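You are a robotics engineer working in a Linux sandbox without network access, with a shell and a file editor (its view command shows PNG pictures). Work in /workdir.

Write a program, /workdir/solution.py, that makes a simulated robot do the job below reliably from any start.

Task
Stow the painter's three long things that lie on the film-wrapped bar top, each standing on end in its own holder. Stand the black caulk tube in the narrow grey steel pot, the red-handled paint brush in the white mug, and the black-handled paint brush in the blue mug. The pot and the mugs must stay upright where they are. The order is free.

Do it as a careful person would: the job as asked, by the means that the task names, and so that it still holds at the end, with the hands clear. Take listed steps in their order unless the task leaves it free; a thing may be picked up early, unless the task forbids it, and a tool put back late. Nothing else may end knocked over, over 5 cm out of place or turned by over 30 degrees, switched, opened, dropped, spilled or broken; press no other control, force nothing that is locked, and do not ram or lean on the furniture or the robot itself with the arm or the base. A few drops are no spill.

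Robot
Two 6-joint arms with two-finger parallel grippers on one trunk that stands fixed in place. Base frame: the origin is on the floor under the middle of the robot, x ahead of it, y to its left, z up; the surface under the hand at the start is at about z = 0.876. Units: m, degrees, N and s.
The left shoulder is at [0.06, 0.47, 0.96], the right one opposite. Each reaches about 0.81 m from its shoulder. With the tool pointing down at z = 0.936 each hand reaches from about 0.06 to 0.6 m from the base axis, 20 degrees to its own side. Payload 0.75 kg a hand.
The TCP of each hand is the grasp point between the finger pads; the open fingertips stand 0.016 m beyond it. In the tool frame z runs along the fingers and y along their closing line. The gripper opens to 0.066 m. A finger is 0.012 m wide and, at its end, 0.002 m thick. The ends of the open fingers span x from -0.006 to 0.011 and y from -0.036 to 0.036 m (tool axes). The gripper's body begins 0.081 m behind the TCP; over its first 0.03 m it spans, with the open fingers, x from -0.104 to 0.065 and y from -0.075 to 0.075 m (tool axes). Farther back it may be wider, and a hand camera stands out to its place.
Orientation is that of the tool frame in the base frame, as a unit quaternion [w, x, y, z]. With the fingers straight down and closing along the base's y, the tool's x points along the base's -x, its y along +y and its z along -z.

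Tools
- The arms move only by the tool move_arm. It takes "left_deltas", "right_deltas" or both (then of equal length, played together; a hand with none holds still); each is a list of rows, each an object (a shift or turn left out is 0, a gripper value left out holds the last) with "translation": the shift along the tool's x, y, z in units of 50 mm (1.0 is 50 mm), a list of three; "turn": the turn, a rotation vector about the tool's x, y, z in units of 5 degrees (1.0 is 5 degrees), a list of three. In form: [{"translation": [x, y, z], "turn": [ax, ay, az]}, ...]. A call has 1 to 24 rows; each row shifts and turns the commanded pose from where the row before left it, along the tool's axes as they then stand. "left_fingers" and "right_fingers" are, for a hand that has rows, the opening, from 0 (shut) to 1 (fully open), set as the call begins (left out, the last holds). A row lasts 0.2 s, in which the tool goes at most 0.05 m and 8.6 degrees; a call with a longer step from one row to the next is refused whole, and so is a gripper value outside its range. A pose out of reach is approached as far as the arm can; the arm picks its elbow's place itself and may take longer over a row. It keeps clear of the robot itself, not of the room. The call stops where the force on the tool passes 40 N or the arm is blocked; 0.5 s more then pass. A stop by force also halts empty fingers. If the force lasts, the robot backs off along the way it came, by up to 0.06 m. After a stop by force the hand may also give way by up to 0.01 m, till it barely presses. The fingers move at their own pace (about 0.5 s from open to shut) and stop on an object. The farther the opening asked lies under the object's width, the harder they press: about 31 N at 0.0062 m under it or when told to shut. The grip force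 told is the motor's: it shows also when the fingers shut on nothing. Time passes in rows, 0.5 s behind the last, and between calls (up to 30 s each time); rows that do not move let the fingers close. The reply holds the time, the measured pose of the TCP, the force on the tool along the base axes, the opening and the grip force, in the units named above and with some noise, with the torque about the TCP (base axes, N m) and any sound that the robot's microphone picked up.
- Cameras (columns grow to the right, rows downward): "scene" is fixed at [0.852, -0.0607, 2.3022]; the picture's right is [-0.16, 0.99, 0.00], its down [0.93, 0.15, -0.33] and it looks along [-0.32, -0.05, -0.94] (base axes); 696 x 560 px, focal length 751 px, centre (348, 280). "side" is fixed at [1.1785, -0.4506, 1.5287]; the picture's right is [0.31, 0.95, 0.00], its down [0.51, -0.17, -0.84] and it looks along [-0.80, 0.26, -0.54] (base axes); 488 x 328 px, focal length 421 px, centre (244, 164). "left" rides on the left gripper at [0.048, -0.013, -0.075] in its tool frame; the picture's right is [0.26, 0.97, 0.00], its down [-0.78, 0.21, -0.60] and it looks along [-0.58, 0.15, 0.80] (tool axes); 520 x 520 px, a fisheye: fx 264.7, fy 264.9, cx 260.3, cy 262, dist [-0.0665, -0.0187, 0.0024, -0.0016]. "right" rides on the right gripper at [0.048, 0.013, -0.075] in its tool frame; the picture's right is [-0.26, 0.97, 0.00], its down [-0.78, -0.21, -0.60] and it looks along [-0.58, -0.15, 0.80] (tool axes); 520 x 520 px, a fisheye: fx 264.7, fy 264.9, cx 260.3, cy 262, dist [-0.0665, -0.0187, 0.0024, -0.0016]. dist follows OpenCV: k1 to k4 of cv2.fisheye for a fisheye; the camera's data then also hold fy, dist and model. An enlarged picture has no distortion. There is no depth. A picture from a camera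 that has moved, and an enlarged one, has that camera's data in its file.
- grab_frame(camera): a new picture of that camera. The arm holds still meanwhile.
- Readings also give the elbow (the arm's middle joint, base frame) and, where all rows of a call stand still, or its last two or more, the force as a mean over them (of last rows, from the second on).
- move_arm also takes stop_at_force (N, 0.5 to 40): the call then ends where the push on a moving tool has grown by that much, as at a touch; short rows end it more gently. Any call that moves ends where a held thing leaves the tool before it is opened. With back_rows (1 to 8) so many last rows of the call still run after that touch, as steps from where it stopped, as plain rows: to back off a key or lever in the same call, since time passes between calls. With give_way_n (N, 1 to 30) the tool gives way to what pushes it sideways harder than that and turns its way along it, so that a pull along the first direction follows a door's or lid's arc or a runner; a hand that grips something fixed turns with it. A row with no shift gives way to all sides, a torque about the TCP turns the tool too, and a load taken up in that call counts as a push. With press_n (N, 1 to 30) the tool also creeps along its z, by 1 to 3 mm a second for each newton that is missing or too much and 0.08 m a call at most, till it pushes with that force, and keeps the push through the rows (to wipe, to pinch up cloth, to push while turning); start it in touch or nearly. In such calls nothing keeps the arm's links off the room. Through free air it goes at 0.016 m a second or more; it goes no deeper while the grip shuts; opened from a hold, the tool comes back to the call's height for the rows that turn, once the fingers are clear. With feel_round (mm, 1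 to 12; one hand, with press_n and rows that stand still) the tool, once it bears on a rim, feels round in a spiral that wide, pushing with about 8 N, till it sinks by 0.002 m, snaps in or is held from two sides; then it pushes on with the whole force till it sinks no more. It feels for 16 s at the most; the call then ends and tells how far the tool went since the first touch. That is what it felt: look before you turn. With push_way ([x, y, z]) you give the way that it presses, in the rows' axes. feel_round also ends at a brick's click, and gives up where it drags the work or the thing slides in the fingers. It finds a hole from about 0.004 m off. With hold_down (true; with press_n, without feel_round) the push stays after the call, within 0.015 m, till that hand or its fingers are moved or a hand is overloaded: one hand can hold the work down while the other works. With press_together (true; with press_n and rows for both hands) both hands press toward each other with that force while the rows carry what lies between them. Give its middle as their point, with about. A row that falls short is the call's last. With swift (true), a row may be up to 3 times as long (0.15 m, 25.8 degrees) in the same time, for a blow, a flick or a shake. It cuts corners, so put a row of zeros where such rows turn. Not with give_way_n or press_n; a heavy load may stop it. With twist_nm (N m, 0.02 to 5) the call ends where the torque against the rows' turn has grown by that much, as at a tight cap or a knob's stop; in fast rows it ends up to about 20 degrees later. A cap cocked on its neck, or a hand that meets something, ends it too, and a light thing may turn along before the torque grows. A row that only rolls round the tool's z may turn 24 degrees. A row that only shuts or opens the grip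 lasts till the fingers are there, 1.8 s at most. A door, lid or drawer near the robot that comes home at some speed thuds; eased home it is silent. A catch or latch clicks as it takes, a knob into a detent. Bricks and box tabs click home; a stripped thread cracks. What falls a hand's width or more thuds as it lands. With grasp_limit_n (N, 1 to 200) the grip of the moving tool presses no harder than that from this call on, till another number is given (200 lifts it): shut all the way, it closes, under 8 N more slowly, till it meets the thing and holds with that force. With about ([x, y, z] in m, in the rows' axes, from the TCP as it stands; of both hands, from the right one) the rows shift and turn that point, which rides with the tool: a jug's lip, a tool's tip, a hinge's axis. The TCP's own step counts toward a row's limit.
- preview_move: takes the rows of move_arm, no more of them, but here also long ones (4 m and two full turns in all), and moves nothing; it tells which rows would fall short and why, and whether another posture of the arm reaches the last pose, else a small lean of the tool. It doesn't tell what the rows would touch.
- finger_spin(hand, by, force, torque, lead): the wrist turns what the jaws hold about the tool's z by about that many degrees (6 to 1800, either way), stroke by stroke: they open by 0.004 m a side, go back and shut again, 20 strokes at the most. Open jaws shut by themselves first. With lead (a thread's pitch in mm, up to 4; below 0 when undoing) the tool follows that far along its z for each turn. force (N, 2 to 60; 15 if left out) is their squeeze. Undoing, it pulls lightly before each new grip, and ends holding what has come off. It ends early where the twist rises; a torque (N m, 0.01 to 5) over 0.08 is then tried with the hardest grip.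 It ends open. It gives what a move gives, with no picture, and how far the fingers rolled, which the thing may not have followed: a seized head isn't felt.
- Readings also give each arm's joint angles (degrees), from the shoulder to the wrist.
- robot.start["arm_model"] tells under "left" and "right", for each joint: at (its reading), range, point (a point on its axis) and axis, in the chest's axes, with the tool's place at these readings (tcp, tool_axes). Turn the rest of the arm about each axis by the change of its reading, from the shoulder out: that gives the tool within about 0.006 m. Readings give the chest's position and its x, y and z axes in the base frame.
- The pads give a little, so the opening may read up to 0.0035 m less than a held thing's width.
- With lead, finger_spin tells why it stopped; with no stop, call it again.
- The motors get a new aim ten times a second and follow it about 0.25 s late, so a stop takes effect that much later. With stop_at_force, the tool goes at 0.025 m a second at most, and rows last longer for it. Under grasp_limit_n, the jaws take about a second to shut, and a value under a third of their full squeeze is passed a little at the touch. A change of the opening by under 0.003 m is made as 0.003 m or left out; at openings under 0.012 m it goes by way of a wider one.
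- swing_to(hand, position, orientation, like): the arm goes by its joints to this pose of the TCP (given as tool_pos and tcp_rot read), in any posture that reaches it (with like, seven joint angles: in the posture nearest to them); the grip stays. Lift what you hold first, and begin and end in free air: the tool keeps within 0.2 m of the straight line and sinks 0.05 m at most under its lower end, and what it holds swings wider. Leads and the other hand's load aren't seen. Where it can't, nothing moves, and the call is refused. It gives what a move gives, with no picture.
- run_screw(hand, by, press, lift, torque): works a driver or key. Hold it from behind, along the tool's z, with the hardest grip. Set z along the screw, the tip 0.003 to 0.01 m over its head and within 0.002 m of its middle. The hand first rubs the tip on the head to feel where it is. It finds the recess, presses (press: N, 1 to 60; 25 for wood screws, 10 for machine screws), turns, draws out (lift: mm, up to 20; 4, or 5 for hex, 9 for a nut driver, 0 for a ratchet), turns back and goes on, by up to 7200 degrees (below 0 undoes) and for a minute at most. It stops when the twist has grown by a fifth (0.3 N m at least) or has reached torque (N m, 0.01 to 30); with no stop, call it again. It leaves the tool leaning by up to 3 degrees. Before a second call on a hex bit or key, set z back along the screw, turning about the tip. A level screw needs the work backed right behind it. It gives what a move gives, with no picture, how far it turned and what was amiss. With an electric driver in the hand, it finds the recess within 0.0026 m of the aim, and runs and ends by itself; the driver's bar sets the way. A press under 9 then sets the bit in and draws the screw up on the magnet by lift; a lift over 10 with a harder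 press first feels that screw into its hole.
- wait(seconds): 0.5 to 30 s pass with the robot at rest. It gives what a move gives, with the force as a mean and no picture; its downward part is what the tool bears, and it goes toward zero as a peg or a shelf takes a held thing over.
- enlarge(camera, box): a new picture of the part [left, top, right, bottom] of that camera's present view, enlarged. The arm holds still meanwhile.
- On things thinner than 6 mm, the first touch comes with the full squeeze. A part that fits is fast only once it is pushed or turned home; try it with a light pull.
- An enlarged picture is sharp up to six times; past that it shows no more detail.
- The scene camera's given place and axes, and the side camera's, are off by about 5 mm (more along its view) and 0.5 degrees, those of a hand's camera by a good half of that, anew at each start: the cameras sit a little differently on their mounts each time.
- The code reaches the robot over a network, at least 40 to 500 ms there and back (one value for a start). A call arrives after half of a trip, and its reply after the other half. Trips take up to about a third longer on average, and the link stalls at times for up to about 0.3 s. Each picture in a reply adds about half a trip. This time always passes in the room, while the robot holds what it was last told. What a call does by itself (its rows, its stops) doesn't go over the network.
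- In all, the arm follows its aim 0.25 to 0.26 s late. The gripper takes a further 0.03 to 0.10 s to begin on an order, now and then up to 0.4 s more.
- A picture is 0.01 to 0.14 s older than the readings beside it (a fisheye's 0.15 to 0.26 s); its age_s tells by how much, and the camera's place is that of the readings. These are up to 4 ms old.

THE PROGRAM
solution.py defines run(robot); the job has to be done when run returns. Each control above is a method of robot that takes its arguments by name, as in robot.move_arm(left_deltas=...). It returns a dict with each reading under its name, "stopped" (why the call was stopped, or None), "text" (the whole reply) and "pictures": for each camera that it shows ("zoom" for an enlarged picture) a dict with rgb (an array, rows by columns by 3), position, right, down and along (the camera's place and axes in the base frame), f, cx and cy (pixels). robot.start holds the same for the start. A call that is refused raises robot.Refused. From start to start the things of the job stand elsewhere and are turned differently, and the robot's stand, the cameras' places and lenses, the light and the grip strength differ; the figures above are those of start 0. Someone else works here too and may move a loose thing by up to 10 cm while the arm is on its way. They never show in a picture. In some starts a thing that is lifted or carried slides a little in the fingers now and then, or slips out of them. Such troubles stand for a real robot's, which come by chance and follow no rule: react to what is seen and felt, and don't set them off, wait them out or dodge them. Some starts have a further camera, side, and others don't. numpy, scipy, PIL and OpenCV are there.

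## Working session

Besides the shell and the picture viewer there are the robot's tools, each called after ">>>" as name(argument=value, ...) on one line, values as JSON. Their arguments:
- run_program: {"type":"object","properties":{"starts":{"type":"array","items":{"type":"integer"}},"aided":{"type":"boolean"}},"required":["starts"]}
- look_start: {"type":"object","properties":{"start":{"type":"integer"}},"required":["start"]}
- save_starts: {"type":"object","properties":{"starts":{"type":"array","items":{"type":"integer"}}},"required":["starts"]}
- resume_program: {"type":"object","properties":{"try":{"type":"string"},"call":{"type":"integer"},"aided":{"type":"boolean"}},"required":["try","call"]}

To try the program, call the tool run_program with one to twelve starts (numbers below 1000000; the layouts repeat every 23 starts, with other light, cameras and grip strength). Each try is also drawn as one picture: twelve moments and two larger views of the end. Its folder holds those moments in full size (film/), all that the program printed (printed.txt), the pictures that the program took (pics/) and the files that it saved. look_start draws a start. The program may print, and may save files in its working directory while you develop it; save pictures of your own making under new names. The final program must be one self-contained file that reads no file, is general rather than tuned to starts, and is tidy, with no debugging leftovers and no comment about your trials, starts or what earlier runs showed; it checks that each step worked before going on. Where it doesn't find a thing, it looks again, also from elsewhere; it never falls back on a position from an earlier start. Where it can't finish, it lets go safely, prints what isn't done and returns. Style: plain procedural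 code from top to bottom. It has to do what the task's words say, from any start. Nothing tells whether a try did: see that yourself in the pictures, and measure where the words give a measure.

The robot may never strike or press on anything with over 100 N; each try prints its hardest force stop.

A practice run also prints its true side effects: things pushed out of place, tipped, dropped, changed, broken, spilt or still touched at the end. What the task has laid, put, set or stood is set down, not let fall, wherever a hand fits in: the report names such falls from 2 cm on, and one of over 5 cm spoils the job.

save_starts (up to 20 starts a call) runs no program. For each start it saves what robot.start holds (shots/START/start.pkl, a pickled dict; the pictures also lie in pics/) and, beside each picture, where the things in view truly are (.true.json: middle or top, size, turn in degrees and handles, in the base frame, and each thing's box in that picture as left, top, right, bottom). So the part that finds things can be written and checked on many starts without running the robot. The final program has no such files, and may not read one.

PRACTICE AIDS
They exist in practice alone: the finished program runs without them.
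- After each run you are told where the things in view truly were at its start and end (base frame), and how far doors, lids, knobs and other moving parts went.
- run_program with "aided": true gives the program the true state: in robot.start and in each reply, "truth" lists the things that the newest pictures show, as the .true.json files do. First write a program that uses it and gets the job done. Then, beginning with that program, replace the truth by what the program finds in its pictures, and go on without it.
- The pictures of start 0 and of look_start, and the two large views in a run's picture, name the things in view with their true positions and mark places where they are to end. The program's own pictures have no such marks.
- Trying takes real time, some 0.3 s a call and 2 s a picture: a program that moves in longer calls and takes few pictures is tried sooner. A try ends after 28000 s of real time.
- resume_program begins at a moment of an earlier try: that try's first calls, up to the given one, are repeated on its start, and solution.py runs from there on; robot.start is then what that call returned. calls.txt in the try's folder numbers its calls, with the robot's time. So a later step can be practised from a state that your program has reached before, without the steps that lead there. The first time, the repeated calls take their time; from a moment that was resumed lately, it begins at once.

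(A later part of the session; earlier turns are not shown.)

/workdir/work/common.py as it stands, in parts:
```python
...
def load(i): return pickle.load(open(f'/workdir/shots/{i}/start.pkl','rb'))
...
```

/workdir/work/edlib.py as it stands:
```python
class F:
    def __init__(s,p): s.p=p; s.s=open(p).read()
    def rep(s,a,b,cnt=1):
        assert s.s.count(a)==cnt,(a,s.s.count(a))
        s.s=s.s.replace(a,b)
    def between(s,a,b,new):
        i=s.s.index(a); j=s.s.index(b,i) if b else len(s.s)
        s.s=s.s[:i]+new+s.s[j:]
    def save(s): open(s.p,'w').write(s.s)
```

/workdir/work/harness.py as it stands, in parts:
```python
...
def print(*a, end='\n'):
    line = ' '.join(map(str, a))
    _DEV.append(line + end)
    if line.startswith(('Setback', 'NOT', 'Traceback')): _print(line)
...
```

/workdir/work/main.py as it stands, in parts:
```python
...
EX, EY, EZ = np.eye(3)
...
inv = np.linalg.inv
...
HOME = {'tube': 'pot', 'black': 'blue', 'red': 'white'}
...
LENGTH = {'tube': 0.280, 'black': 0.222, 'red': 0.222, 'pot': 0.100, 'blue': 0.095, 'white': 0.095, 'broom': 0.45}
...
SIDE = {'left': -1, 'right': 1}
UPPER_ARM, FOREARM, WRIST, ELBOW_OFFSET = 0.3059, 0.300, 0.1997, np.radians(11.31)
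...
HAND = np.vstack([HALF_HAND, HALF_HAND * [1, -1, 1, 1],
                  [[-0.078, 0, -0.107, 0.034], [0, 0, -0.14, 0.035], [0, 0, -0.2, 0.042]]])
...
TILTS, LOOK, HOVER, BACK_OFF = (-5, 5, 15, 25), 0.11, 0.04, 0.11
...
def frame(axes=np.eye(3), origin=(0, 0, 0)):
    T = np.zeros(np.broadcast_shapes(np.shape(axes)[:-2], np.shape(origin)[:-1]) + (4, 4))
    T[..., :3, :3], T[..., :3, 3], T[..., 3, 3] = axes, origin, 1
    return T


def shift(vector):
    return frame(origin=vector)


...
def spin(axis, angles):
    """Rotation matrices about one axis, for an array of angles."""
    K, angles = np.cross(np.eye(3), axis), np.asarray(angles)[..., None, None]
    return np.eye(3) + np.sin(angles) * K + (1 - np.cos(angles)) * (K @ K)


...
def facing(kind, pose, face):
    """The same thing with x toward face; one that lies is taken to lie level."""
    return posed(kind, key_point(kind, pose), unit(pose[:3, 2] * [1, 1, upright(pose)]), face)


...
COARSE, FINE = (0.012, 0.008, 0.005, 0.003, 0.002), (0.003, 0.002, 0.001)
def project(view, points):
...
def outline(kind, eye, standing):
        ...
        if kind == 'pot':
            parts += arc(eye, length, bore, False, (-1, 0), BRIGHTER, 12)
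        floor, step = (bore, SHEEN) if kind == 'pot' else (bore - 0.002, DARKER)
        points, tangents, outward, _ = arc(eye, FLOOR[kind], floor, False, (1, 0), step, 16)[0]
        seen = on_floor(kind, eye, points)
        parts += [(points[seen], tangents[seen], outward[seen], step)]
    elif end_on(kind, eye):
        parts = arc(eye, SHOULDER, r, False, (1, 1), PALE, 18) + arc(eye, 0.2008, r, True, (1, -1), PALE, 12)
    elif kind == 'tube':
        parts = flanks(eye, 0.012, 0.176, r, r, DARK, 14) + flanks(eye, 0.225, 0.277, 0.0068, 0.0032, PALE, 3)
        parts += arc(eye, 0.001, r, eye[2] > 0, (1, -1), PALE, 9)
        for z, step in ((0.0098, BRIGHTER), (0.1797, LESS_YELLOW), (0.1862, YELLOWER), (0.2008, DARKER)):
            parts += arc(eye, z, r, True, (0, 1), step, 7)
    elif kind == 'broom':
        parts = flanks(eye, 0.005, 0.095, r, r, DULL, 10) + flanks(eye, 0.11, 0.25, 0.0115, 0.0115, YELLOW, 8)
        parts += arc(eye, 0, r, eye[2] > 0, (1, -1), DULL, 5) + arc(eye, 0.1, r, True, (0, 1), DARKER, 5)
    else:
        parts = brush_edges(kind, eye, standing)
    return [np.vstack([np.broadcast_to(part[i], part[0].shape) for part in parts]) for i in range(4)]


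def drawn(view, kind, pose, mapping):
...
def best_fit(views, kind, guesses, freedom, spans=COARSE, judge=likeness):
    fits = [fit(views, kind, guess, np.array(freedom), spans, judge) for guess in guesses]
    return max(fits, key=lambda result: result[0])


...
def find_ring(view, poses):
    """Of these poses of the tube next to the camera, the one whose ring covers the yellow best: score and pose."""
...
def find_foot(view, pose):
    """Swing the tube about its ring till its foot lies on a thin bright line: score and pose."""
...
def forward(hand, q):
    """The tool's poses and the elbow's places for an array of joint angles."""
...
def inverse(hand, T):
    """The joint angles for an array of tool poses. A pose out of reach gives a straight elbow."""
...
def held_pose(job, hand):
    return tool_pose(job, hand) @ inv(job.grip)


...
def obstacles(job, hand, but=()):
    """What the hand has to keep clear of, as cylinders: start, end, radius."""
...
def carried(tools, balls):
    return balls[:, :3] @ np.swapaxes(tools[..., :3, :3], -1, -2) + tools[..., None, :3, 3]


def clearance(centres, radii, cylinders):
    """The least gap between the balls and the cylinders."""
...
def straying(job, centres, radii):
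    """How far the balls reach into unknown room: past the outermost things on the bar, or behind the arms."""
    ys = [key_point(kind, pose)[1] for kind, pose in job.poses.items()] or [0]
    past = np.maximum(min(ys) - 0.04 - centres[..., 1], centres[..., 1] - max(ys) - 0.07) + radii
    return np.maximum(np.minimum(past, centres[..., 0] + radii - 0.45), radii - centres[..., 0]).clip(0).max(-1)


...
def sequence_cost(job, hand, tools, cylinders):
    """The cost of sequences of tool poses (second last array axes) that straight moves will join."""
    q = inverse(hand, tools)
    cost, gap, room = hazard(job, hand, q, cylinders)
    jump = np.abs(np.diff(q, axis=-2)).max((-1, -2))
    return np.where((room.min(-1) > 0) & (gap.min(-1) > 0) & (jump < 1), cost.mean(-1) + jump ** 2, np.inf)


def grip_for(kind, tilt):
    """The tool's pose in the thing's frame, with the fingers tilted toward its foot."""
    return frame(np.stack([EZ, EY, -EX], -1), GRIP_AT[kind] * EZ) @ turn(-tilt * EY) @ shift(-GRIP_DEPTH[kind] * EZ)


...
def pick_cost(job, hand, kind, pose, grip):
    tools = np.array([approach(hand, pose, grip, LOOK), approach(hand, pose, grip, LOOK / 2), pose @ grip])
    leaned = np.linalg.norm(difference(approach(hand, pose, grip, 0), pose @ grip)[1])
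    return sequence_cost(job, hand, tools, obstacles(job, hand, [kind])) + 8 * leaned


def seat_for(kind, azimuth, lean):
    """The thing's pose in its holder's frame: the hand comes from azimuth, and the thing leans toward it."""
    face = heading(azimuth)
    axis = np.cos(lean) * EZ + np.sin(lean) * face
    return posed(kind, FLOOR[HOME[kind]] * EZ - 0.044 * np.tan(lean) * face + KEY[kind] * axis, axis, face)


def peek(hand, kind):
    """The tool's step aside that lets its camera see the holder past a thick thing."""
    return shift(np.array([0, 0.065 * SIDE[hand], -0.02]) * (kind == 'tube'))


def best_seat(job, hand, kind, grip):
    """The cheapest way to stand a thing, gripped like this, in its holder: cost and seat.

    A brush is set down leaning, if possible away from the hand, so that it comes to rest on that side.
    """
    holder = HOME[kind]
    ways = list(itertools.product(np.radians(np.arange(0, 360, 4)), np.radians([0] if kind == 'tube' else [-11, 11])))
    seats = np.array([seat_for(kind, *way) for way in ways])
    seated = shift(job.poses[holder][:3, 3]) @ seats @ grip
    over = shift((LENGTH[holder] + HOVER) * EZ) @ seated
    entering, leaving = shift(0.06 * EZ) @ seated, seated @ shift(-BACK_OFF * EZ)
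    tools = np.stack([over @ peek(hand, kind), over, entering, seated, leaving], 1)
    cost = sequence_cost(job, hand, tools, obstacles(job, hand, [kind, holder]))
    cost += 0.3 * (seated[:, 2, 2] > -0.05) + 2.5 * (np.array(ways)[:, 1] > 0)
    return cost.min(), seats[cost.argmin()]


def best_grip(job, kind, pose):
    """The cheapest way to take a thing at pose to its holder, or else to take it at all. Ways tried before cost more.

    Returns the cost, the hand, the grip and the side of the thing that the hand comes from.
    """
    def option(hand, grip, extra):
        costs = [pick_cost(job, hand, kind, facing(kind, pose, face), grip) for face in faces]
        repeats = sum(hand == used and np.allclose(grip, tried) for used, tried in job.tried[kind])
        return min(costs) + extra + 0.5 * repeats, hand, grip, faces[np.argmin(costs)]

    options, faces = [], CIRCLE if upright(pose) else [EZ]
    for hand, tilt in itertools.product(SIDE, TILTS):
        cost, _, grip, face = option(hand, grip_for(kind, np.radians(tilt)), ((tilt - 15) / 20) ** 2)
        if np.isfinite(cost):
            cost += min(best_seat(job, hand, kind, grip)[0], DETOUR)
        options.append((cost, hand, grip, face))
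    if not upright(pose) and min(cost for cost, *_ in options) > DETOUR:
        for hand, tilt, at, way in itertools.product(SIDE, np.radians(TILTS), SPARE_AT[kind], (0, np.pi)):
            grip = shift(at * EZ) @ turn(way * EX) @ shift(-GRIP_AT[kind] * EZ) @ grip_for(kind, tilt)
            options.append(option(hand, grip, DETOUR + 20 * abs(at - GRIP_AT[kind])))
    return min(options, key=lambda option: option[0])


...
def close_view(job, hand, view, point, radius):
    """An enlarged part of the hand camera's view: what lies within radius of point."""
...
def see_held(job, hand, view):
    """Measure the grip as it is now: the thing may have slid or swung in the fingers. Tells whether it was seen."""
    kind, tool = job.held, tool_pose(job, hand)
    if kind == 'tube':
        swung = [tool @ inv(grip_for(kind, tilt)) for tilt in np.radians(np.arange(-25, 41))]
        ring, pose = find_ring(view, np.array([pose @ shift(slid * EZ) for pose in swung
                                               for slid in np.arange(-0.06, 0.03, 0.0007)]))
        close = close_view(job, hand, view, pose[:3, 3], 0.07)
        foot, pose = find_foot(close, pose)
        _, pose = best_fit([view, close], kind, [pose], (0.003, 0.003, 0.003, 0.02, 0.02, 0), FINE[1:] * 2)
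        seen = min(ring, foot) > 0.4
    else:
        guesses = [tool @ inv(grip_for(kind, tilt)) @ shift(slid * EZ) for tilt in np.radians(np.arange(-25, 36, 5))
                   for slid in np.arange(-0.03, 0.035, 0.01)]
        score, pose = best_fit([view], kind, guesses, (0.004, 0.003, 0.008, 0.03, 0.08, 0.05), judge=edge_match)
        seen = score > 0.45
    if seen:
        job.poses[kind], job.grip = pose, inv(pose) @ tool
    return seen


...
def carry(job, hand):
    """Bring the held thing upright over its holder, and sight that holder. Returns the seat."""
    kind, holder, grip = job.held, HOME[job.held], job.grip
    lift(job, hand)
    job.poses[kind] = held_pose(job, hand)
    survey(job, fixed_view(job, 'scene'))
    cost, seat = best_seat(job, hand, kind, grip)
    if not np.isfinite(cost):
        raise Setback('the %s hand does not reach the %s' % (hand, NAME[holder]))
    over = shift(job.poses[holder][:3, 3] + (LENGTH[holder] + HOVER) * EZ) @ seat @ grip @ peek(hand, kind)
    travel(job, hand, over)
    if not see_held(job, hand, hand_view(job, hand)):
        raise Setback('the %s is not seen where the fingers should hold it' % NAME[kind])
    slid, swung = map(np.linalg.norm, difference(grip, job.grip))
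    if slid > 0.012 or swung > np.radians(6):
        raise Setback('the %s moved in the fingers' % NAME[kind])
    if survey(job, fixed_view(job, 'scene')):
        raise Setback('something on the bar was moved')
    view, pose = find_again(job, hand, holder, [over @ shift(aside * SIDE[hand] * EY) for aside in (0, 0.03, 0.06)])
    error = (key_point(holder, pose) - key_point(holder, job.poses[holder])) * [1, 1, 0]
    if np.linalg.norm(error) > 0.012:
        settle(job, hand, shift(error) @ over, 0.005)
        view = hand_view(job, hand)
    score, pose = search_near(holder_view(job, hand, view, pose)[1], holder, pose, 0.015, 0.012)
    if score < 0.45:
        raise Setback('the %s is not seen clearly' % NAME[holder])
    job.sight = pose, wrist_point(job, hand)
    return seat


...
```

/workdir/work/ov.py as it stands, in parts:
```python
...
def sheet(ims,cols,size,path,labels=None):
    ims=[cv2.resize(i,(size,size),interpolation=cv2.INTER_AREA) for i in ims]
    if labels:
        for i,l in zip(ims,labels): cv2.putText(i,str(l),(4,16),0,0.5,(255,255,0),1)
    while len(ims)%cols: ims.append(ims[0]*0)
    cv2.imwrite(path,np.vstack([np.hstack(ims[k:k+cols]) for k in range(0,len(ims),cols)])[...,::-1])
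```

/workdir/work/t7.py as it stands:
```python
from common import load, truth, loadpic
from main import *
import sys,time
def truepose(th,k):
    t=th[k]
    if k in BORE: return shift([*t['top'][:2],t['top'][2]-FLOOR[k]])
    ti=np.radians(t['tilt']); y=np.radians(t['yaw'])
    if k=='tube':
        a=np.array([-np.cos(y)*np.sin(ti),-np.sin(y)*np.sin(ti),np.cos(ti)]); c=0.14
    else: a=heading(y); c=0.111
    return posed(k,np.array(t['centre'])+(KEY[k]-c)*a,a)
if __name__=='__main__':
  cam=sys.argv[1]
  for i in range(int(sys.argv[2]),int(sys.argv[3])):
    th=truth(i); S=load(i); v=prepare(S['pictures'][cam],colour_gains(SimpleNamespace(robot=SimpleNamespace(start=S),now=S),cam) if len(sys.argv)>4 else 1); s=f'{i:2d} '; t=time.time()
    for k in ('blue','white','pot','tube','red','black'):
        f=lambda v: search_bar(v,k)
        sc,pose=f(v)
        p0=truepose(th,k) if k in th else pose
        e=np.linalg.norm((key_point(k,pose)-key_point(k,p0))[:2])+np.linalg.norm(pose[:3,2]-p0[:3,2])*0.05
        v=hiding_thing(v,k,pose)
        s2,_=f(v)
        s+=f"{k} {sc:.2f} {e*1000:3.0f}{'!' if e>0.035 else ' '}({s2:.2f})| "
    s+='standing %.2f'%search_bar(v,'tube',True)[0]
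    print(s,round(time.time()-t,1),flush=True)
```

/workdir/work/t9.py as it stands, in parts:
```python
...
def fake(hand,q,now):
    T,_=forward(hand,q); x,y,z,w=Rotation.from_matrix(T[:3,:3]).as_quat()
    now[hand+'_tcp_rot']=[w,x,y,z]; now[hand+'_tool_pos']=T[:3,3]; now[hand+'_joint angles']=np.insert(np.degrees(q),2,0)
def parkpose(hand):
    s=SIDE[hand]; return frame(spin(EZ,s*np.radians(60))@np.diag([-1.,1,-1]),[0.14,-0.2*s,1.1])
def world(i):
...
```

```bash
cd /workdir/work; cat > t19.py <<'EOF'
from t9 import *
for i in range(int(sys.argv[1]),23,2):
    P,o=world(i); job=SimpleNamespace(tried={k:[] for k in HOME},now={},poses=P,held=None,missing=set(),grip=None)
    for h in SIDE: fake(h,inverse(h,parkpose(h)),job.now)
    wall=[(np.array([x,-0.53,0.8])+o,np.array([x,-0.53,2])+o,0.03) for x in (0.6,0.64,0.68)]
    s='%2d pot %s'%(i,P['pot'][:2,3].round(2))
    for k in HOME:
        if HOME[k] not in P: continue
        c,h,g,face=best_grip(job,k,P[k])
        if not np.isfinite(c): s+=' | %s INF'%k; continue
        c2,seat=best_seat(job,h,k,g)
        tilt=np.degrees(np.arcsin(-g[2,2])); az=np.degrees(np.arctan2(seat[1,0],seat[0,0]))
        seated=P[HOME[k]]@seat@g; hov=shift((LENGTH[HOME[k]]+HOVER)*EZ)@seated
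        T=np.array([hov@peek(h,k),hov,seated,seated@shift(-BACK_OFF*EZ)]); q=inverse(h,T)
        tools,el=forward(h,q); wr=tools[:,:3,3]-WRIST*tools[:,:3,2]
        wg=min(clearance(carried(T,HAND),HAND[:,3],wall).min(),clearance(np.stack([el,(el+wr)/2],-2),np.array([0.045,0.04]),wall).min())
        s+=' | %s %s c%4.1f t%3.0f az%4.0f el%3.0f'%(k[:3],h[0],c,tilt,az,np.degrees(q[1,2]))+(' wall %3.0f'%(wg*1000) if k=='tube' else '')
        P[k]=P[HOME[k]]@seat
    print(s,flush=True)
EOF
r(){ (OMP_NUM_THREADS=1 python3 t19.py 0 > o1.txt & OMP_NUM_THREADS=1 python3 t19.py 1 > o2.txt; wait); cat o1.txt o2.txt | sort -n; }
r
python3 - <<'EOF'
from edlib import F
f=F('main.py')
f.rep("""    cost += 0.3 * (seated[:, 2, 2] > -0.05) + 2.5 * (np.array(ways)[:, 1] > 0)
""","""    cost += 0.3 * (seated[:, 2, 2] > -0.05) + 2.5 * (np.array(ways)[:, 1] > 0)
    # With the elbow nearly straight the arm moves in jerks, which the tube's close fit does not allow.
    cost += (kind == 'tube') * 2 * np.exp((45 - np.degrees(inverse(hand, over)[:, 2])) / 10)
""")
f.save()
EOF
echo; r
```

```text
 0 pot [ 0.51 -0.56] | tub r c 0.2 t 15 az 108 el 92 wall  57 | bla r c 1.7 t  5 az-160 el 41 | red l c 0.3 t 15 az-140 el 94
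 1 pot [ 0.63 -0.4 ] | tub r c 0.5 t 15 az 124 el 54 wall  64 | bla l c 1.2 t  5 az 164 el 46 | red l c 0.3 t 15 az-164 el 95
 2 pot [ 0.67 -0.39] | tub r c 0.8 t 15 az 132 el 49 wall  44 | bla l c 1.2 t  5 az 164 el 46 | red l c 0.3 t 15 az-164 el 95
 3 pot [ 0.48 -0.45] | tub r c 0.2 t 15 az 116 el 96 wall  85 | bla l c 1.2 t  5 az 164 el 46 | red l c 0.3 t 15 az-164 el 95
 4 pot [ 0.54 -0.24] | tub r c 1.0 t 15 az 132 el 53 wall 145 | bla l c 0.6 t 15 az 176 el 54 | red l c 0.3 t 15 az-152 el100
 5 pot [ 0.54 -0.44] | tub r c 0.5 t 15 az 116 el 78 wall 155 | bla r c 1.7 t  5 az-160 el 41 | red l c 0.3 t 15 az-172 el 84
 6 pot [ 0.64 -0.28] | tub r c 1.3 t 15 az 140 el 46 wall  47 | bla l c 0.6 t 15 az 176 el 54 | red l c 0.3 t 15 az-152 el100
 7 pot [ 0.66 -0.31] | tub r c 1.4 t 15 az 140 el 44 wall  19 | bla l c 1.4 t  5 az-176 el 60 | red l c 1.3 t 15 az-152 el100
 8 pot [ 0.58 -0.3 ] | tub r c 0.7 t 15 az 124 el 49 wall  74 | bla l c 0.6 t 15 az 176 el 54 | red l c 0.3 t 15 az-152 el100
 9 pot [ 0.61 -0.4 ] | tub r c 1.4 t 25 az 120 el 49 wall  71 | bla l c 3.7 t 25 az 168 el 40 | red l c 0.2 t 15 az-132 el 89
10 pot [ 0.65 -0.34] | tub r c 1.0 t 15 az 132 el 43 wall  11 | bla l c 1.4 t  5 az-176 el 60 | red l c 0.3 t 15 az-152 el100
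11 pot [ 0.54 -0.28] | tub r c 0.8 t 15 az 128 el 62 wall 148 | bla l c 0.8 t 15 az 168 el 44 | red l c 0.3 t 15 az-160 el 99
12 pot [ 0.54 -0.34] | tub r c 0.7 t 15 az 124 el 69 wall 150 | bla l c 1.2 t  5 az 164 el 46 | red l c 0.3 t 15 az-164 el 95
13 pot [ 0.54 -0.34] | tub r c 0.7 t 15 az 124 el 69 wall 150 | bla l c 1.2 t  5 az 164 el 46 | red l c 0.3 t 15 az-164 el 95
14 pot [ 0.54 -0.28] | tub r c 0.8 t 15 az 128 el 62 wall 148 | bla l c 0.8 t 15 az 168 el 44 | red l c 0.3 t 15 az-160 el 99
15 pot [ 0.6  -0.45] | tub r c 0.3 t 15 az 120 el 67 wall  20 | bla l c 1.2 t  5 az 164 el 46 | red l c 0.3 t 15 az-164 el 95
16 pot [ 0.62 -0.39] | tub r c 0.6 t 15 az 124 el 55 wall  86 | bla l c 2.6 t -5 az 164 el 37 | red l c 1.0 t  5 az-152 el 86
17 pot [ 0.54 -0.34] | tub r c 0.7 t 15 az 124 el 69 wall 150 | bla l c 1.2 t  5 az 164 el 46 | red l c 0.3 t 15 az-164 el 95
18 pot [ 0.64 -0.3 ] | tub r c 1.3 t 15 az 136 el 39 wall  41 | bla l c 0.6 t 15 az 176 el 54 | red l c 0.3 t 15 az-152 el100
19 pot [ 0.58 -0.36] | tub r c 0.5 t 15 az 120 el 56 wall  29 | bla l c 1.3 t  5 az-176 el 60 | red l c 0.9 t  5 az-148 el106
20 pot [ 0.57 -0.33] | tub r c 0.5 t 15 az 120 el 54 wall 143 | bla r c 3.4 t 15 az-116 el 37 | red l c 0.4 t 15 az-164 el 95
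21 pot [ 0.59 -0.32] | tub r c 0.7 t 15 az 124 el 49 wall  56 | bla l c 0.6 t 15 az 176 el 54 | red l c 0.3 t 15 az-152 el100

 0 pot [ 0.51 -0.56] | tub r c 0.2 t 15 az 112 el 95 wall  59 | bla r c 1.7 t  5 az-160 el 41 | red l c 0.3 t 15 az-140 el 94
 1 pot [ 0.63 -0.4 ] | tub r c 1.0 t 15 az 132 el 65 wall  50 | bla l c 1.2 t  5 az 164 el 46 | red l c 0.3 t 15 az-164 el 95
 2 pot [ 0.67 -0.39] | tub r c 1.5 t 15 az 140 el 60 wall  32 | bla l c 1.2 t  5 az 164 el 46 | red l c 0.3 t 15 az-164 el 95
 3 pot [ 0.48 -0.45] | tub r c 0.3 t 15 az 120 el 99 wall  87 | bla l c 1.2 t  5 az 164 el 46 | red l c 0.3 t 15 az-164 el 95
 4 pot [ 0.54 -0.24] | tub r c 1.4 t 15 az 140 el 64 wall 141 | bla l c 0.6 t 15 az 176 el 54 | red l c 0.3 t 15 az-152 el100
 5 pot [ 0.54 -0.44] | tub r c 0.6 t 15 az 120 el 82 wall 152 | bla r c 1.7 t  5 az-160 el 41 | red l c 0.3 t 15 az-172 el 84
 6 pot [ 0.64 -0.28] | tub r c 2.1 t 15 az 152 el 64 wall  29 | bla l c 0.6 t 15 az 176 el 54 | red l c 0.3 t 15 az-152 el100
 7 pot [ 0.66 -0.31] | tub r c 2.2 t 15 az 152 el 62 wall   2 | bla l c 1.4 t  5 az-176 el 60 | red l c 1.3 t 15 az-152 el100
 8 pot [ 0.58 -0.3 ] | tub r c 1.2 t 15 az 136 el 67 wall  68 | bla l c 0.6 t 15 az 176 el 54 | red l c 0.3 t 15 az-152 el100
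 9 pot [ 0.61 -0.4 ] | tub r c 1.9 t 25 az 132 el 65 wall  79 | bla l c 3.7 t 25 az 168 el 40 | red l c 0.2 t 15 az-132 el 89
10 pot [ 0.65 -0.34] | tub r c 1.7 t 15 az 144 el 62 wall -10 | bla l c 1.4 t  5 az-176 el 60 | red l c 0.3 t 15 az-152 el100
11 pot [ 0.54 -0.28] | tub r c 1.0 t 15 az 136 el 72 wall 143 | bla l c 0.8 t 15 az 168 el 44 | red l c 0.3 t 15 az-160 el 99
12 pot [ 0.54 -0.34] | tub r c 0.8 t 15 az 128 el 74 wall 148 | bla l c 1.2 t  5 az 164 el 46 | red l c 0.3 t 15 az-164 el 95
13 pot [ 0.54 -0.34] | tub r c 0.8 t 15 az 128 el 74 wall 148 | bla l c 1.2 t  5 az 164 el 46 | red l c 0.3 t 15 az-164 el 95
14 pot [ 0.54 -0.28] | tub r c 1.0 t 15 az 136 el 72 wall 143 | bla l c 0.8 t 15 az 168 el 44 | red l c 0.3 t 15 az-160 el 99
15 pot [ 0.6  -0.45] | tub r c 0.5 t 15 az 124 el 72 wall  18 | bla l c 1.2 t  5 az 164 el 46 | red l c 0.3 t 15 az-164 el 95
16 pot [ 0.62 -0.39] | tub r c 1.0 t 15 az 132 el 66 wall  81 | bla l c 2.6 t -5 az 164 el 37 | red l c 1.0 t  5 az-152 el 86
17 pot [ 0.54 -0.34] | tub r c 0.8 t 15 az 128 el 74 wall 148 | bla l c 1.2 t  5 az 164 el 46 | red l c 0.3 t 15 az-164 el 95
18 pot [ 0.64 -0.3 ] | tub r c 2.0 t 15 az 148 el 60 wall  21 | bla l c 0.6 t 15 az 176 el 54 | red l c 0.3 t 15 az-152 el100
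19 pot [ 0.58 -0.36] | tub r c 0.9 t 15 az 128 el 67 wall  24 | bla l c 1.3 t  5 az-176 el 60 | red l c 0.9 t  5 az-148 el106
20 pot [ 0.57 -0.33] | tub r c 0.9 t 15 az 128 el 65 wall 139 | bla r c 3.4 t 15 az-116 el 37 | red l c 0.4 t 15 az-164 el 95
21 pot [ 0.59 -0.32] | tub r c 1.2 t 15 az 136 el 67 wall  49 | bla l c 0.6 t 15 az 176 el 54 | red l c 0.3 t 15 az-152 el100Traceback (most recent call last):
  File "/workdir/work/t19.py", line 6, in <module>
    s='%2d pot %s'%(i,P['pot'][:2,3].round(2))
                      ~^^^^^^^
KeyError: 'pot'
Traceback (most recent call last):
  File "/workdir/work/t19.py", line 6, in <module>
    s='%2d pot %s'%(i,P['pot'][:2,3].round(2))
                      ~^^^^^^^
KeyError: 'pot'
```

```bash
cd /workdir/work; ls /workdir/shots | head -50 | tr '\n' ' '; ls /workdir/shots/10/pics; cat > wl.py <<'EOF'
from t9 import *
from ov import sheet
ims=[]
for i in (10,18):
    S=load(i); P,o=world(i); print(o)
    for c in ('scene','side','right'):
        if c not in S['pictures']: continue
        v=S['pictures'][c]; im=cv2.resize(v['rgb'],None,fx=2,fy=2)
        for x in (0.6,0.68):
            pts=np.array([[x,-0.50,z] for z in np.linspace(0.876,1.3,30)])+o
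            for a in project(v,pts): cv2.circle(im,tuple(np.rint(a*2).astype(int).tolist()),2,(255,0,0),-1)
        h,w=im.shape[:2]; im=cv2.copyMakeBorder(im,0,w-h,0,0,0); ims.append(im)
sheet(ims,3,660,'a.png')
EOF
python3 wl.py
```

```text
0 1 10 11 12 13 14 15 16 17 18 19 2 20 21 22 23 24 25 26 27 28 29 3 30 31 32 33 34 35 36 37 38 39 4 5 6 7 8 9 000_left.json
000_left.png
000_left.true.json
000_right.json
000_right.png
000_right.true.json
000_scene.json
000_scene.png
000_scene.true.json
000_side.json
000_side.png
000_side.true.json
[0.  0.1 0. ]
[0.  0.1 0. ]
```

View /workdir/work/a.png

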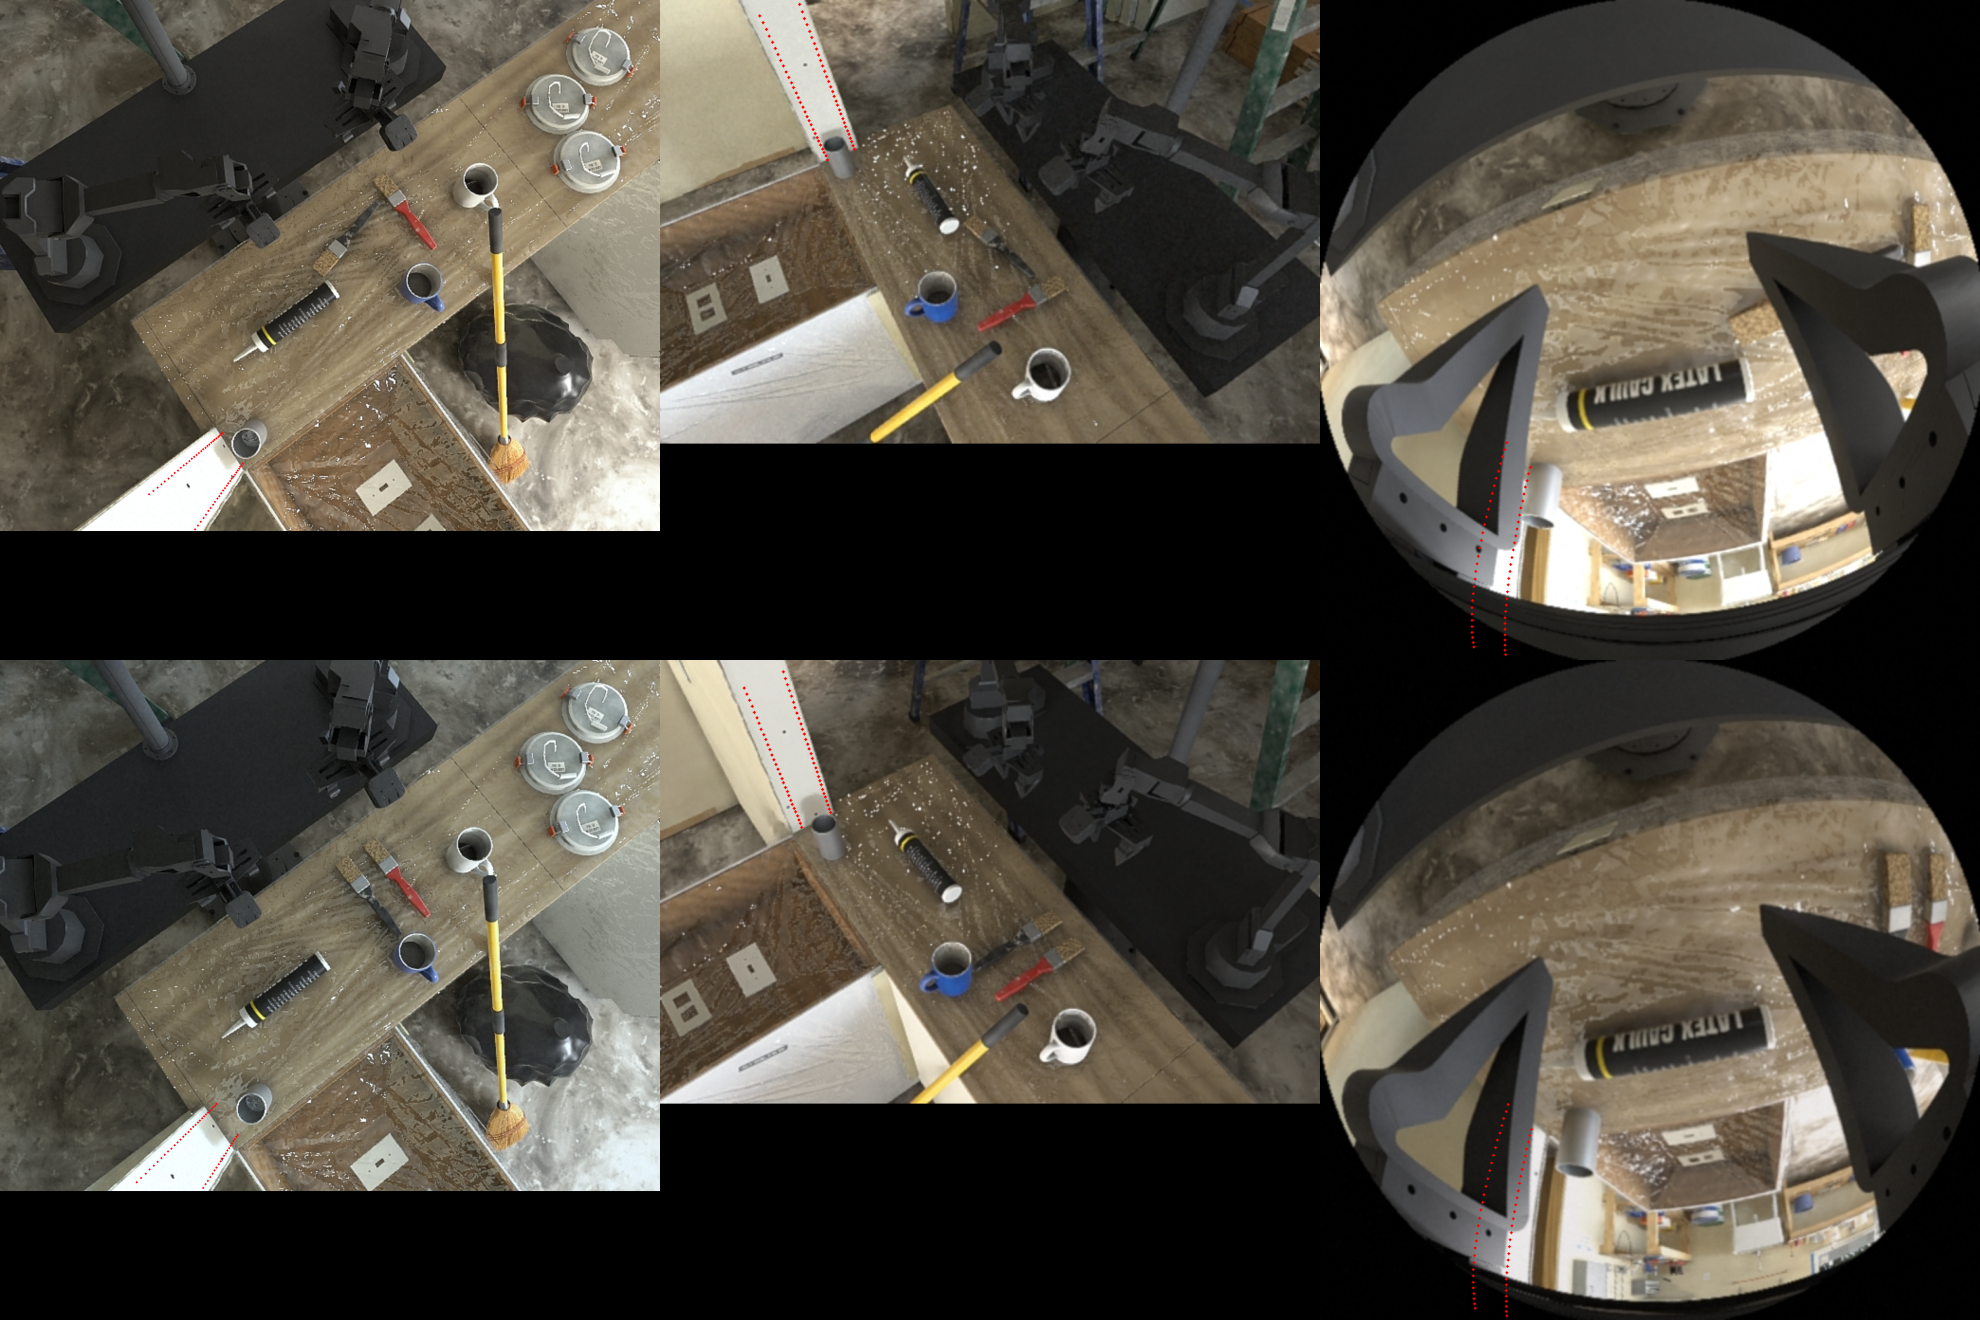

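```bash
cd /workdir/work; cat > t20.py <<'EOF'
from t9 import *
for i in (10,7,18,2,15):
    P,o=world(i); job=SimpleNamespace(tried={k:[] for k in HOME},now={},poses=P,held=None,missing=set(),grip=None)
    for h in SIDE: fake(h,inverse(h,parkpose(h)),job.now)
    wall=[(np.array([x,-0.53,0.8])+o,np.array([x,-0.53,2])+o,0.03) for x in (0.6,0.62,0.64,0.66,0.68)]
    h='right'; k='tube'; print(i,P['pot'][:2,3])
    for tilt in (-5,5,15):
        g=grip_for(k,np.radians(tilt)); s=' t%3d pick %.2f'%(tilt,pick_cost(job,h,k,facing(k,P[k],EZ),g))
        for az in (120,128,136,144,152):
            seated=shift(P['pot'][:3,3])@seat_for(k,np.radians(az),0)@g; hov=shift(0.14*EZ)@seated
            T=np.array([hov@peek(h,k),hov,seated]); q=inverse(h,T)
            wg=clearance(carried(T,HAND),HAND[:,3],wall); st=straying(job,carried(T,HAND),HAND[:,3])
            s+=' | az%d el%3.0f w%3.0f %3.0f s%2.0f'%(az,np.degrees(q[1,2]),*wg[:2]*1000,st[0]*1000)
        print(s)
EOF
OMP_NUM_THREADS=1 python3 t20.py
```

```text
10 [ 0.648 -0.337]
 t -5 pick 0.66 | az120 el 30 w 33  31 s 7 | az128 el 50 w 19  28 s20 | az136 el 63 w  5  25 s32 | az144 el 73 w -9  22 s42 | az152 el 81 w-23  20 s51
 t  5 pick 0.49 | az120 el 12 w 33  31 s 7 | az128 el 44 w 19  27 s20 | az136 el 58 w  5  25 s32 | az144 el 69 w -9  22 s42 | az152 el 77 w-23  20 s51
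 t 15 pick 0.25 | az120 el 12 w 32  31 s 8 | az128 el 33 w 18  27 s21 | az136 el 51 w  4  25 s32 | az144 el 62 w-10  22 s43 | az152 el 71 w-24  20 s52
7 [ 0.658 -0.306]
 t -5 pick 0.66 | az120 el 12 w 54  63 s 7 | az128 el 33 w 40  59 s20 | az136 el 52 w 26  55 s32 | az144 el 64 w 13  53 s42 | az152 el 73 w  3  51 s51
 t  5 pick 0.49 | az120 el 12 w 54  62 s 7 | az128 el 12 w 40  58 s20 | az136 el 45 w 26  55 s32 | az144 el 59 w 13  53 s42 | az152 el 69 w  3  51 s51
 t 15 pick 0.25 | az120 el 12 w 53  62 s 8 | az128 el 12 w 39  58 s21 | az136 el 34 w 25  55 s32 | az144 el 51 w 13  53 s43 | az152 el 62 w  2  51 s52
18 [ 0.643 -0.295]
 t -5 pick 0.66 | az120 el 12 w 71  73 s 7 | az128 el 38 w 56  69 s20 | az136 el 55 w 42  66 s32 | az144 el 66 w 29  64 s42 | az152 el 76 w 16  62 s51
 t  5 pick 0.49 | az120 el 12 w 70  73 s 7 | az128 el 27 w 56  69 s20 | az136 el 49 w 42  66 s32 | az144 el 61 w 28  64 s42 | az152 el 71 w 16  62 s51
 t 15 pick 0.25 | az120 el 12 w 70  73 s 8 | az128 el 12 w 55  69 s21 | az136 el 39 w 41  66 s32 | az144 el 54 w 28  64 s43 | az152 el 65 w 16  62 s52
2 [ 0.666 -0.391]
 t -5 pick 0.29 | az120 el 39 w 66  77 s 7 | az128 el 56 w 52  73 s20 | az136 el 67 w 39  71 s32 | az144 el 76 w 27  68 s42 | az152 el 83 w 18  66 s51
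 t  5 pick 0.19 | az120 el 30 w 65  77 s 7 | az128 el 50 w 51  73 s20 | az136 el 62 w 38  70 s32 | az144 el 72 w 27  68 s42 | az152 el 79 w 18  66 s51
 t 15 pick 0.15 | az120 el 12 w 65  77 s 8 | az128 el 41 w 51  73 s21 | az136 el 55 w 38  70 s32 | az144 el 65 w 26  68 s43 | az152 el 73 w 18  66 s52
15 [ 0.603 -0.453]
 t -5 pick 0.29 | az120 el 77 w 41  21 s 7 | az128 el 86 w 37  16 s20 | az136 el 93 w 32  11 s32 | az144 el100 w 28   8 s42 | az152 el105 w 18   5 s51
 t  5 pick 0.19 | az120 el 73 w 41  20 s 7 | az128 el 82 w 37  15 s20 | az136 el 89 w 32  11 s32 | az144 el 96 w 28   7 s42 | az152 el101 w 18   5 s51
 t 15 pick 0.15 | az120 el 67 w 40  20 s 8 | az128 el 76 w 36  15 s21 | az136 el 84 w 31  11 s32 | az144 el 90 w 27   7 s43 | az152 el 95 w 17   4 s52
```

```bash
cd /workdir/runs; for d in 028_start*; do echo -n "$d: "; grep -o "in_place (0.09.*median [0-9.]*\|Setback\|in_place (-0.001.*median [0-9.]*" $d/dev.txt | awk '{ if ($1=="Setback") printf "| "; else if ($2 ~ /0.09/) printf "%s ", $NF; else printf "(%s) ", $NF }' | cut -c1-200; echo; done
```

```text
028_start154: | | | 2.54 (0.63) | 0.45 (1.86) 0.16 (1.76) | 0.17 (0.45) 0.23 (0.55) 0.33 0.19 

028_start156: | | 1.68 (3.23) | | 1.09 (0.66) 1.15 (0.65) | | | 0.34 (1.71) 0.15 (3.28) | | 0.39 (2.30) 0.36 (2.48) | 0.74 (0.77) 0.47 (2.32) | 1.41 (3.67) | | 0.50 (1.79) 1.16 (3.95) | | 2.55 (0.38) | | | | 1.17 (

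028_start160: 0.22 (0.46) 0.08 (0.42) 0.14 0.13 

028_start163: 0.19 (1.60) 0.27 (1.17) 0.26 0.25 

028_start177: 0.10 (0.22) 0.13 (0.63) 0.03 0.31 

028_start179: 0.64 (0.45) 0.15 (2.82) | 0.54 (0.40) 0.38 (0.80) 0.27 0.38 

028_start183: 0.43 (0.60) 0.38 (0.49) 0.48 0.13 

028_start186: 0.13 (0.48) 0.15 (0.63) 0.18 0.21 

028_start200: | 0.82 (0.52) 0.64 (0.64) 2.60 2.61 

028_start202: 0.35 (0.78) 0.19 (0.58) 0.32 0.43 

028_start206: 0.04 (0.18) 0.15 (0.49) 0.22 0.06 

028_start209: 0.94 (0.71) 0.34 (0.58) 0.37 0.37 
```

```bash
cd /workdir/work; python3 - <<'EOF'
from edlib import F
f=F('main.py')
f.between("def best_seat(job, hand, kind, grip):","def best_grip(",'''def best_seat(job, hand, kind, grip):
    """The cheapest way to stand a thing, gripped like this, in its holder.

    Returns the cost, the seat and the tool's pose from which to sight the holder.
    A brush is set down leaning, if possible away from the hand, so that it comes to rest on that side.
    """
    holder, base = HOME[kind], shift(job.poses[HOME[kind]][:3, 3])
    leans, swings = ((0,), (-16, 0, 16)) if kind == 'tube' else ((-11, 11), (0,))
    azimuth, lean, swing = np.radians(list(itertools.product(range(0, 360, 4), leans, swings))).T
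    seats = np.array([seat_for(kind, *way) for way in zip(azimuth, lean)])
    seated, hover = base @ seats @ grip, shift((LENGTH[holder] + HOVER) * EZ)
    sighting = hover @ base @ frame(spin(EZ, swing)) @ seats @ grip @ peek(hand, kind)
    tools = np.stack([sighting, hover @ seated, shift(0.06 * EZ) @ seated, seated, seated @ shift(-BACK_OFF * EZ)], 1)
    cost = sequence_cost(job, hand, tools, obstacles(job, hand, [kind, holder]))
    cost += 0.3 * (seated[:, 2, 2] > -0.05) + 2.5 * (lean > 0) + 0.1 * (swing != 0)
    # With the elbow nearly straight the arm moves in jerks, which the tube's close fit does not allow.
    cost += (kind == 'tube') * 2 * np.exp((45 - np.degrees(inverse(hand, tools[:, :2])[..., 2].min(-1))) / 10)
    return cost.min(), seats[cost.argmin()], sighting[cost.argmin()]


''')
f.rep("""    cost, seat = best_seat(job, hand, kind, grip)
    if not""","""    cost, seat, over = best_seat(job, hand, kind, grip)
    if not""")
f.rep("""    over = shift(job.poses[holder][:3, 3] + (LENGTH[holder] + HOVER) * EZ) @ seat @ grip @ peek(hand, kind)
    travel""","""    travel""")
f.between("    if kind == 'tube':\n        swung = [tool","    else:\n        guesses = [tool @ inv(grip_for",'''    if kind == 'tube':
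        swung = np.array([inv(grip_for(kind, tilt)) for tilt in np.radians(np.arange(-25, 41))])
        slid = (swung[:, None] @ shift(np.outer(np.arange(-0.06, 0.03, 0.0007), EZ))).reshape(-1, 4, 4)
        rings = [find_ring(view, tool @ shift(depth * EZ) @ slid) for depth in (-0.01, 0, 0.01, 0.02)]
        nearest = min((pose for _, pose in rings), key=lambda pose: np.linalg.norm((pose - held_pose(job, hand))[:, 3]))
        close = close_view(job, hand, view, nearest[:3, 3], 0.07)
        feet = [find_foot(close, pose) for score, pose in rings if score > 0.4]
        guesses = [pose for score, pose in feet if score > 0.4]
        seen = bool(guesses)
        if seen:
            freedom = (0.003, 0.003, 0.003, 0.02, 0.02, 0)
            _, pose = best_fit([view, close], kind, guesses, freedom, FINE[1:] * 2, edge_match)
''')
f.save()
EOF
grep -n "def best_seat" -A22 main.py; grep -n "def see_held" -A26 main.py; cat edlib.py
sed -i 's/c2,seat=best_seat(job,h,k,g)/c2,seat,look=best_seat(job,h,k,g)/; s/T=np.array(\[hov@peek(h,k),/T=np.array([look,/; s/    s=.%2d pot/    if "pot" not in P: continue\n&/' t19.py; sed -i 's/c2,seat=best_seat(job,h,k,g)/c2,seat,look=best_seat(job,h,k,g)/; s/hov=shift((LENGTH.*$/hov=look/' t9.py
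(OMP_NUM_THREADS=1 python3 t19.py 0 > o1.txt & OMP_NUM_THREADS=1 python3 t19.py 1 > o2.txt; wait); cat o1.txt o2.txt | sort -n
```

```text
731:def best_seat(job, hand, kind, grip):
732-    """The cheapest way to stand a thing, gripped like this, in its holder.
733-
734-    Returns the cost, the seat and the tool's pose from which to sight the holder.
735-    A brush is set down leaning, if possible away from the hand, so that it comes to rest on that side.
736-    """
737-    holder, base = HOME[kind], shift(job.poses[HOME[kind]][:3, 3])
738-    leans, swings = ((0,), (-16, 0, 16)) if kind == 'tube' else ((-11, 11), (0,))
739-    azimuth, lean, swing = np.radians(list(itertools.product(range(0, 360, 4), leans, swings))).T
740-    seats = np.array([seat_for(kind, *way) for way in zip(azimuth, lean)])
741-    seated, hover = base @ seats @ grip, shift((LENGTH[holder] + HOVER) * EZ)
742-    sighting = hover @ base @ frame(spin(EZ, swing)) @ seats @ grip @ peek(hand, kind)
743-    tools = np.stack([sighting, hover @ seated, shift(0.06 * EZ) @ seated, seated, seated @ shift(-BACK_OFF * EZ)], 1)
744-    cost = sequence_cost(job, hand, tools, obstacles(job, hand, [kind, holder]))
745-    cost += 0.3 * (seated[:, 2, 2] > -0.05) + 2.5 * (lean > 0) + 0.1 * (swing != 0)
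746-    # With the elbow nearly straight the arm moves in jerks, which the tube's close fit does not allow.
747-    cost += (kind == 'tube') * 2 * np.exp((45 - np.degrees(inverse(hand, tools[:, :2])[..., 2].min(-1))) / 10)
748-    return cost.min(), seats[cost.argmin()], sighting[cost.argmin()]
749-
750-
751-def best_grip(job, kind, pose):
752-    """The cheapest way to take a thing at pose to its holder, or else to take it at all. Ways tried before cost more.
753-
1102:def see_held(job, hand, view):
1103-    """Measure the grip as it is now: the thing may have slid or swung in the fingers. Tells whether it was seen."""
1104-    kind, tool = job.held, tool_pose(job, hand)
1105-    if kind == 'tube':
1106-        swung = np.array([inv(grip_for(kind, tilt)) for tilt in np.radians(np.arange(-25, 41))])
1107-        slid = (swung[:, None] @ shift(np.outer(np.arange(-0.06, 0.03, 0.0007), EZ))).reshape(-1, 4, 4)
1108-        rings = [find_ring(view, tool @ shift(depth * EZ) @ slid) for depth in (-0.01, 0, 0.01, 0.02)]
1109-        nearest = min((pose for _, pose in rings), key=lambda pose: np.linalg.norm((pose - held_pose(job, hand))[:, 3]))
1110-        close = close_view(job, hand, view, nearest[:3, 3], 0.07)
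1111-        feet = [find_foot(close, pose) for score, pose in rings if score > 0.4]
1112-        guesses = [pose for score, pose in feet if score > 0.4]
1113-        seen = bool(guesses)
1114-        if seen:
1115-            freedom = (0.003, 0.003, 0.003, 0.02, 0.02, 0)
1116-            _, pose = best_fit([view, close], kind, guesses, freedom, FINE[1:] * 2, edge_match)
1117-    else:
1118-        guesses = [tool @ inv(grip_for(kind, tilt)) @ shift(slid * EZ) for tilt in np.radians(np.arange(-25, 36, 5))
1119-                   for slid in np.arange(-0.03, 0.035, 0.01)]
1120-        score, pose = best_fit([view], kind, guesses, (0.004, 0.003, 0.008, 0.03, 0.08, 0.05), judge=edge_match)
1121-        seen = score > 0.45
1122-    if seen:
1123-        job.poses[kind], job.grip = pose, inv(pose) @ tool
1124-    return seen
1125-
1126-
1127-def in_place(view, kind, pose, stretch, tolerance):
1128-    """Whether the edges along this stretch of a thing lie where the pose puts them."""
class F:
    def __init__(s,p): s.p=p; s.s=open(p).read()
    def rep(s,a,b,cnt=1):
        assert s.s.count(a)==cnt,(a,s.s.count(a))
        s.s=s.s.replace(a,b)
    def between(s,a,b,new):
        i=s.s.index(a); j=s.s.index(b,i) if b else len(s.s)
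        s.s=s.s[:i]+new+s.s[j:]
    def save(s): open(s.p,'w').write(s.s)
 0 pot [ 0.51 -0.56] | tub r c 0.2 t 15 az 112 el 95 wall  59 | bla r c 1.7 t  5 az-160 el 41 | red l c 0.3 t 15 az-140 el 94
 1 pot [ 0.63 -0.4 ] | tub r c 0.6 t 15 az 136 el 70 wall  61 | bla l c 1.2 t  5 az 164 el 46 | red l c 0.3 t 15 az-164 el 95
 2 pot [ 0.67 -0.39] | tub r c 0.9 t 15 az 144 el 65 wall  51 | bla l c 1.2 t  5 az 164 el 46 | red l c 0.3 t 15 az-164 el 95
 3 pot [ 0.48 -0.45] | tub r c 0.3 t 15 az 120 el 99 wall  87 | bla l c 1.2 t  5 az 164 el 46 | red l c 0.3 t 15 az-164 el 95
 4 pot [ 0.54 -0.24] | tub r c 1.1 t 15 az 148 el 74 wall 137 | bla l c 0.6 t 15 az 176 el 54 | red l c 0.3 t 15 az-152 el100
 5 pot [ 0.54 -0.44] | tub r c 0.6 t 15 az 120 el 82 wall 152 | bla r c 1.7 t  5 az-160 el 41 | red l c 0.3 t 15 az-172 el 84
 6 pot [ 0.64 -0.28] | tub r c 1.4 t 15 az 152 el 64 wall  54 | bla l c 0.6 t 15 az 176 el 54 | red l c 0.3 t 15 az-152 el100
 7 pot [ 0.66 -0.31] | tub r c 1.4 t 15 az 152 el 62 wall  25 | bla l c 1.4 t  5 az-176 el 60 | red l c 1.3 t 15 az-152 el100
 8 pot [ 0.58 -0.3 ] | tub r c 0.8 t 15 az 140 el 71 wall  66 | bla l c 0.6 t 15 az 176 el 54 | red l c 0.3 t 15 az-152 el100
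 9 pot [ 0.61 -0.4 ] | tub r c 1.5 t 25 az 136 el 70 wall  81 | bla l c 3.7 t 25 az 168 el 40 | red l c 0.2 t 15 az-132 el 89
10 pot [ 0.65 -0.34] | tub r c 1.1 t 15 az 148 el 67 wall  11 | bla l c 1.4 t  5 az-176 el 60 | red l c 0.3 t 15 az-152 el100
11 pot [ 0.54 -0.28] | tub r c 0.9 t 15 az 140 el 76 wall 141 | bla l c 0.8 t 15 az 168 el 44 | red l c 0.3 t 15 az-160 el 99
12 pot [ 0.54 -0.34] | tub r c 0.8 t 15 az 136 el 82 wall 143 | bla l c 1.2 t  5 az 164 el 46 | red l c 0.3 t 15 az-164 el 95
13 pot [ 0.54 -0.34] | tub r c 0.8 t 15 az 136 el 82 wall 143 | bla l c 1.2 t  5 az 164 el 46 | red l c 0.3 t 15 az-164 el 95
14 pot [ 0.54 -0.28] | tub r c 0.9 t 15 az 140 el 76 wall 141 | bla l c 0.8 t 15 az 168 el 44 | red l c 0.3 t 15 az-160 el 99
15 pot [ 0.6  -0.45] | tub r c 0.4 t 15 az 132 el 80 wall  13 | bla l c 1.2 t  5 az 164 el 46 | red l c 0.3 t 15 az-164 el 95
16 pot [ 0.62 -0.39] | tub r c 0.7 t 15 az 136 el 71 wall  79 | bla l c 2.6 t -5 az 164 el 37 | red l c 1.0 t  5 az-152 el 86
17 pot [ 0.54 -0.34] | tub r c 0.8 t 15 az 136 el 82 wall 143 | bla l c 1.2 t  5 az 164 el 46 | red l c 0.3 t 15 az-164 el 95
18 pot [ 0.64 -0.3 ] | tub r c 1.3 t 15 az 152 el 65 wall  41 | bla l c 0.6 t 15 az 176 el 54 | red l c 0.3 t 15 az-152 el100
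19 pot [ 0.58 -0.36] | tub r c 0.6 t 15 az 136 el 76 wall  19 | bla l c 1.3 t  5 az-176 el 60 | red l c 0.9 t  5 az-148 el106
20 pot [ 0.57 -0.33] | tub r c 0.6 t 15 az 136 el 75 wall 135 | bla r c 3.4 t 15 az-116 el 37 | red l c 0.4 t 15 az-164 el 95
21 pot [ 0.59 -0.32] | tub r c 0.8 t 15 az 140 el 71 wall  47 | bla l c 0.6 t 15 az 176 el 54 | red l c 0.3 t 15 az-152 el100
```

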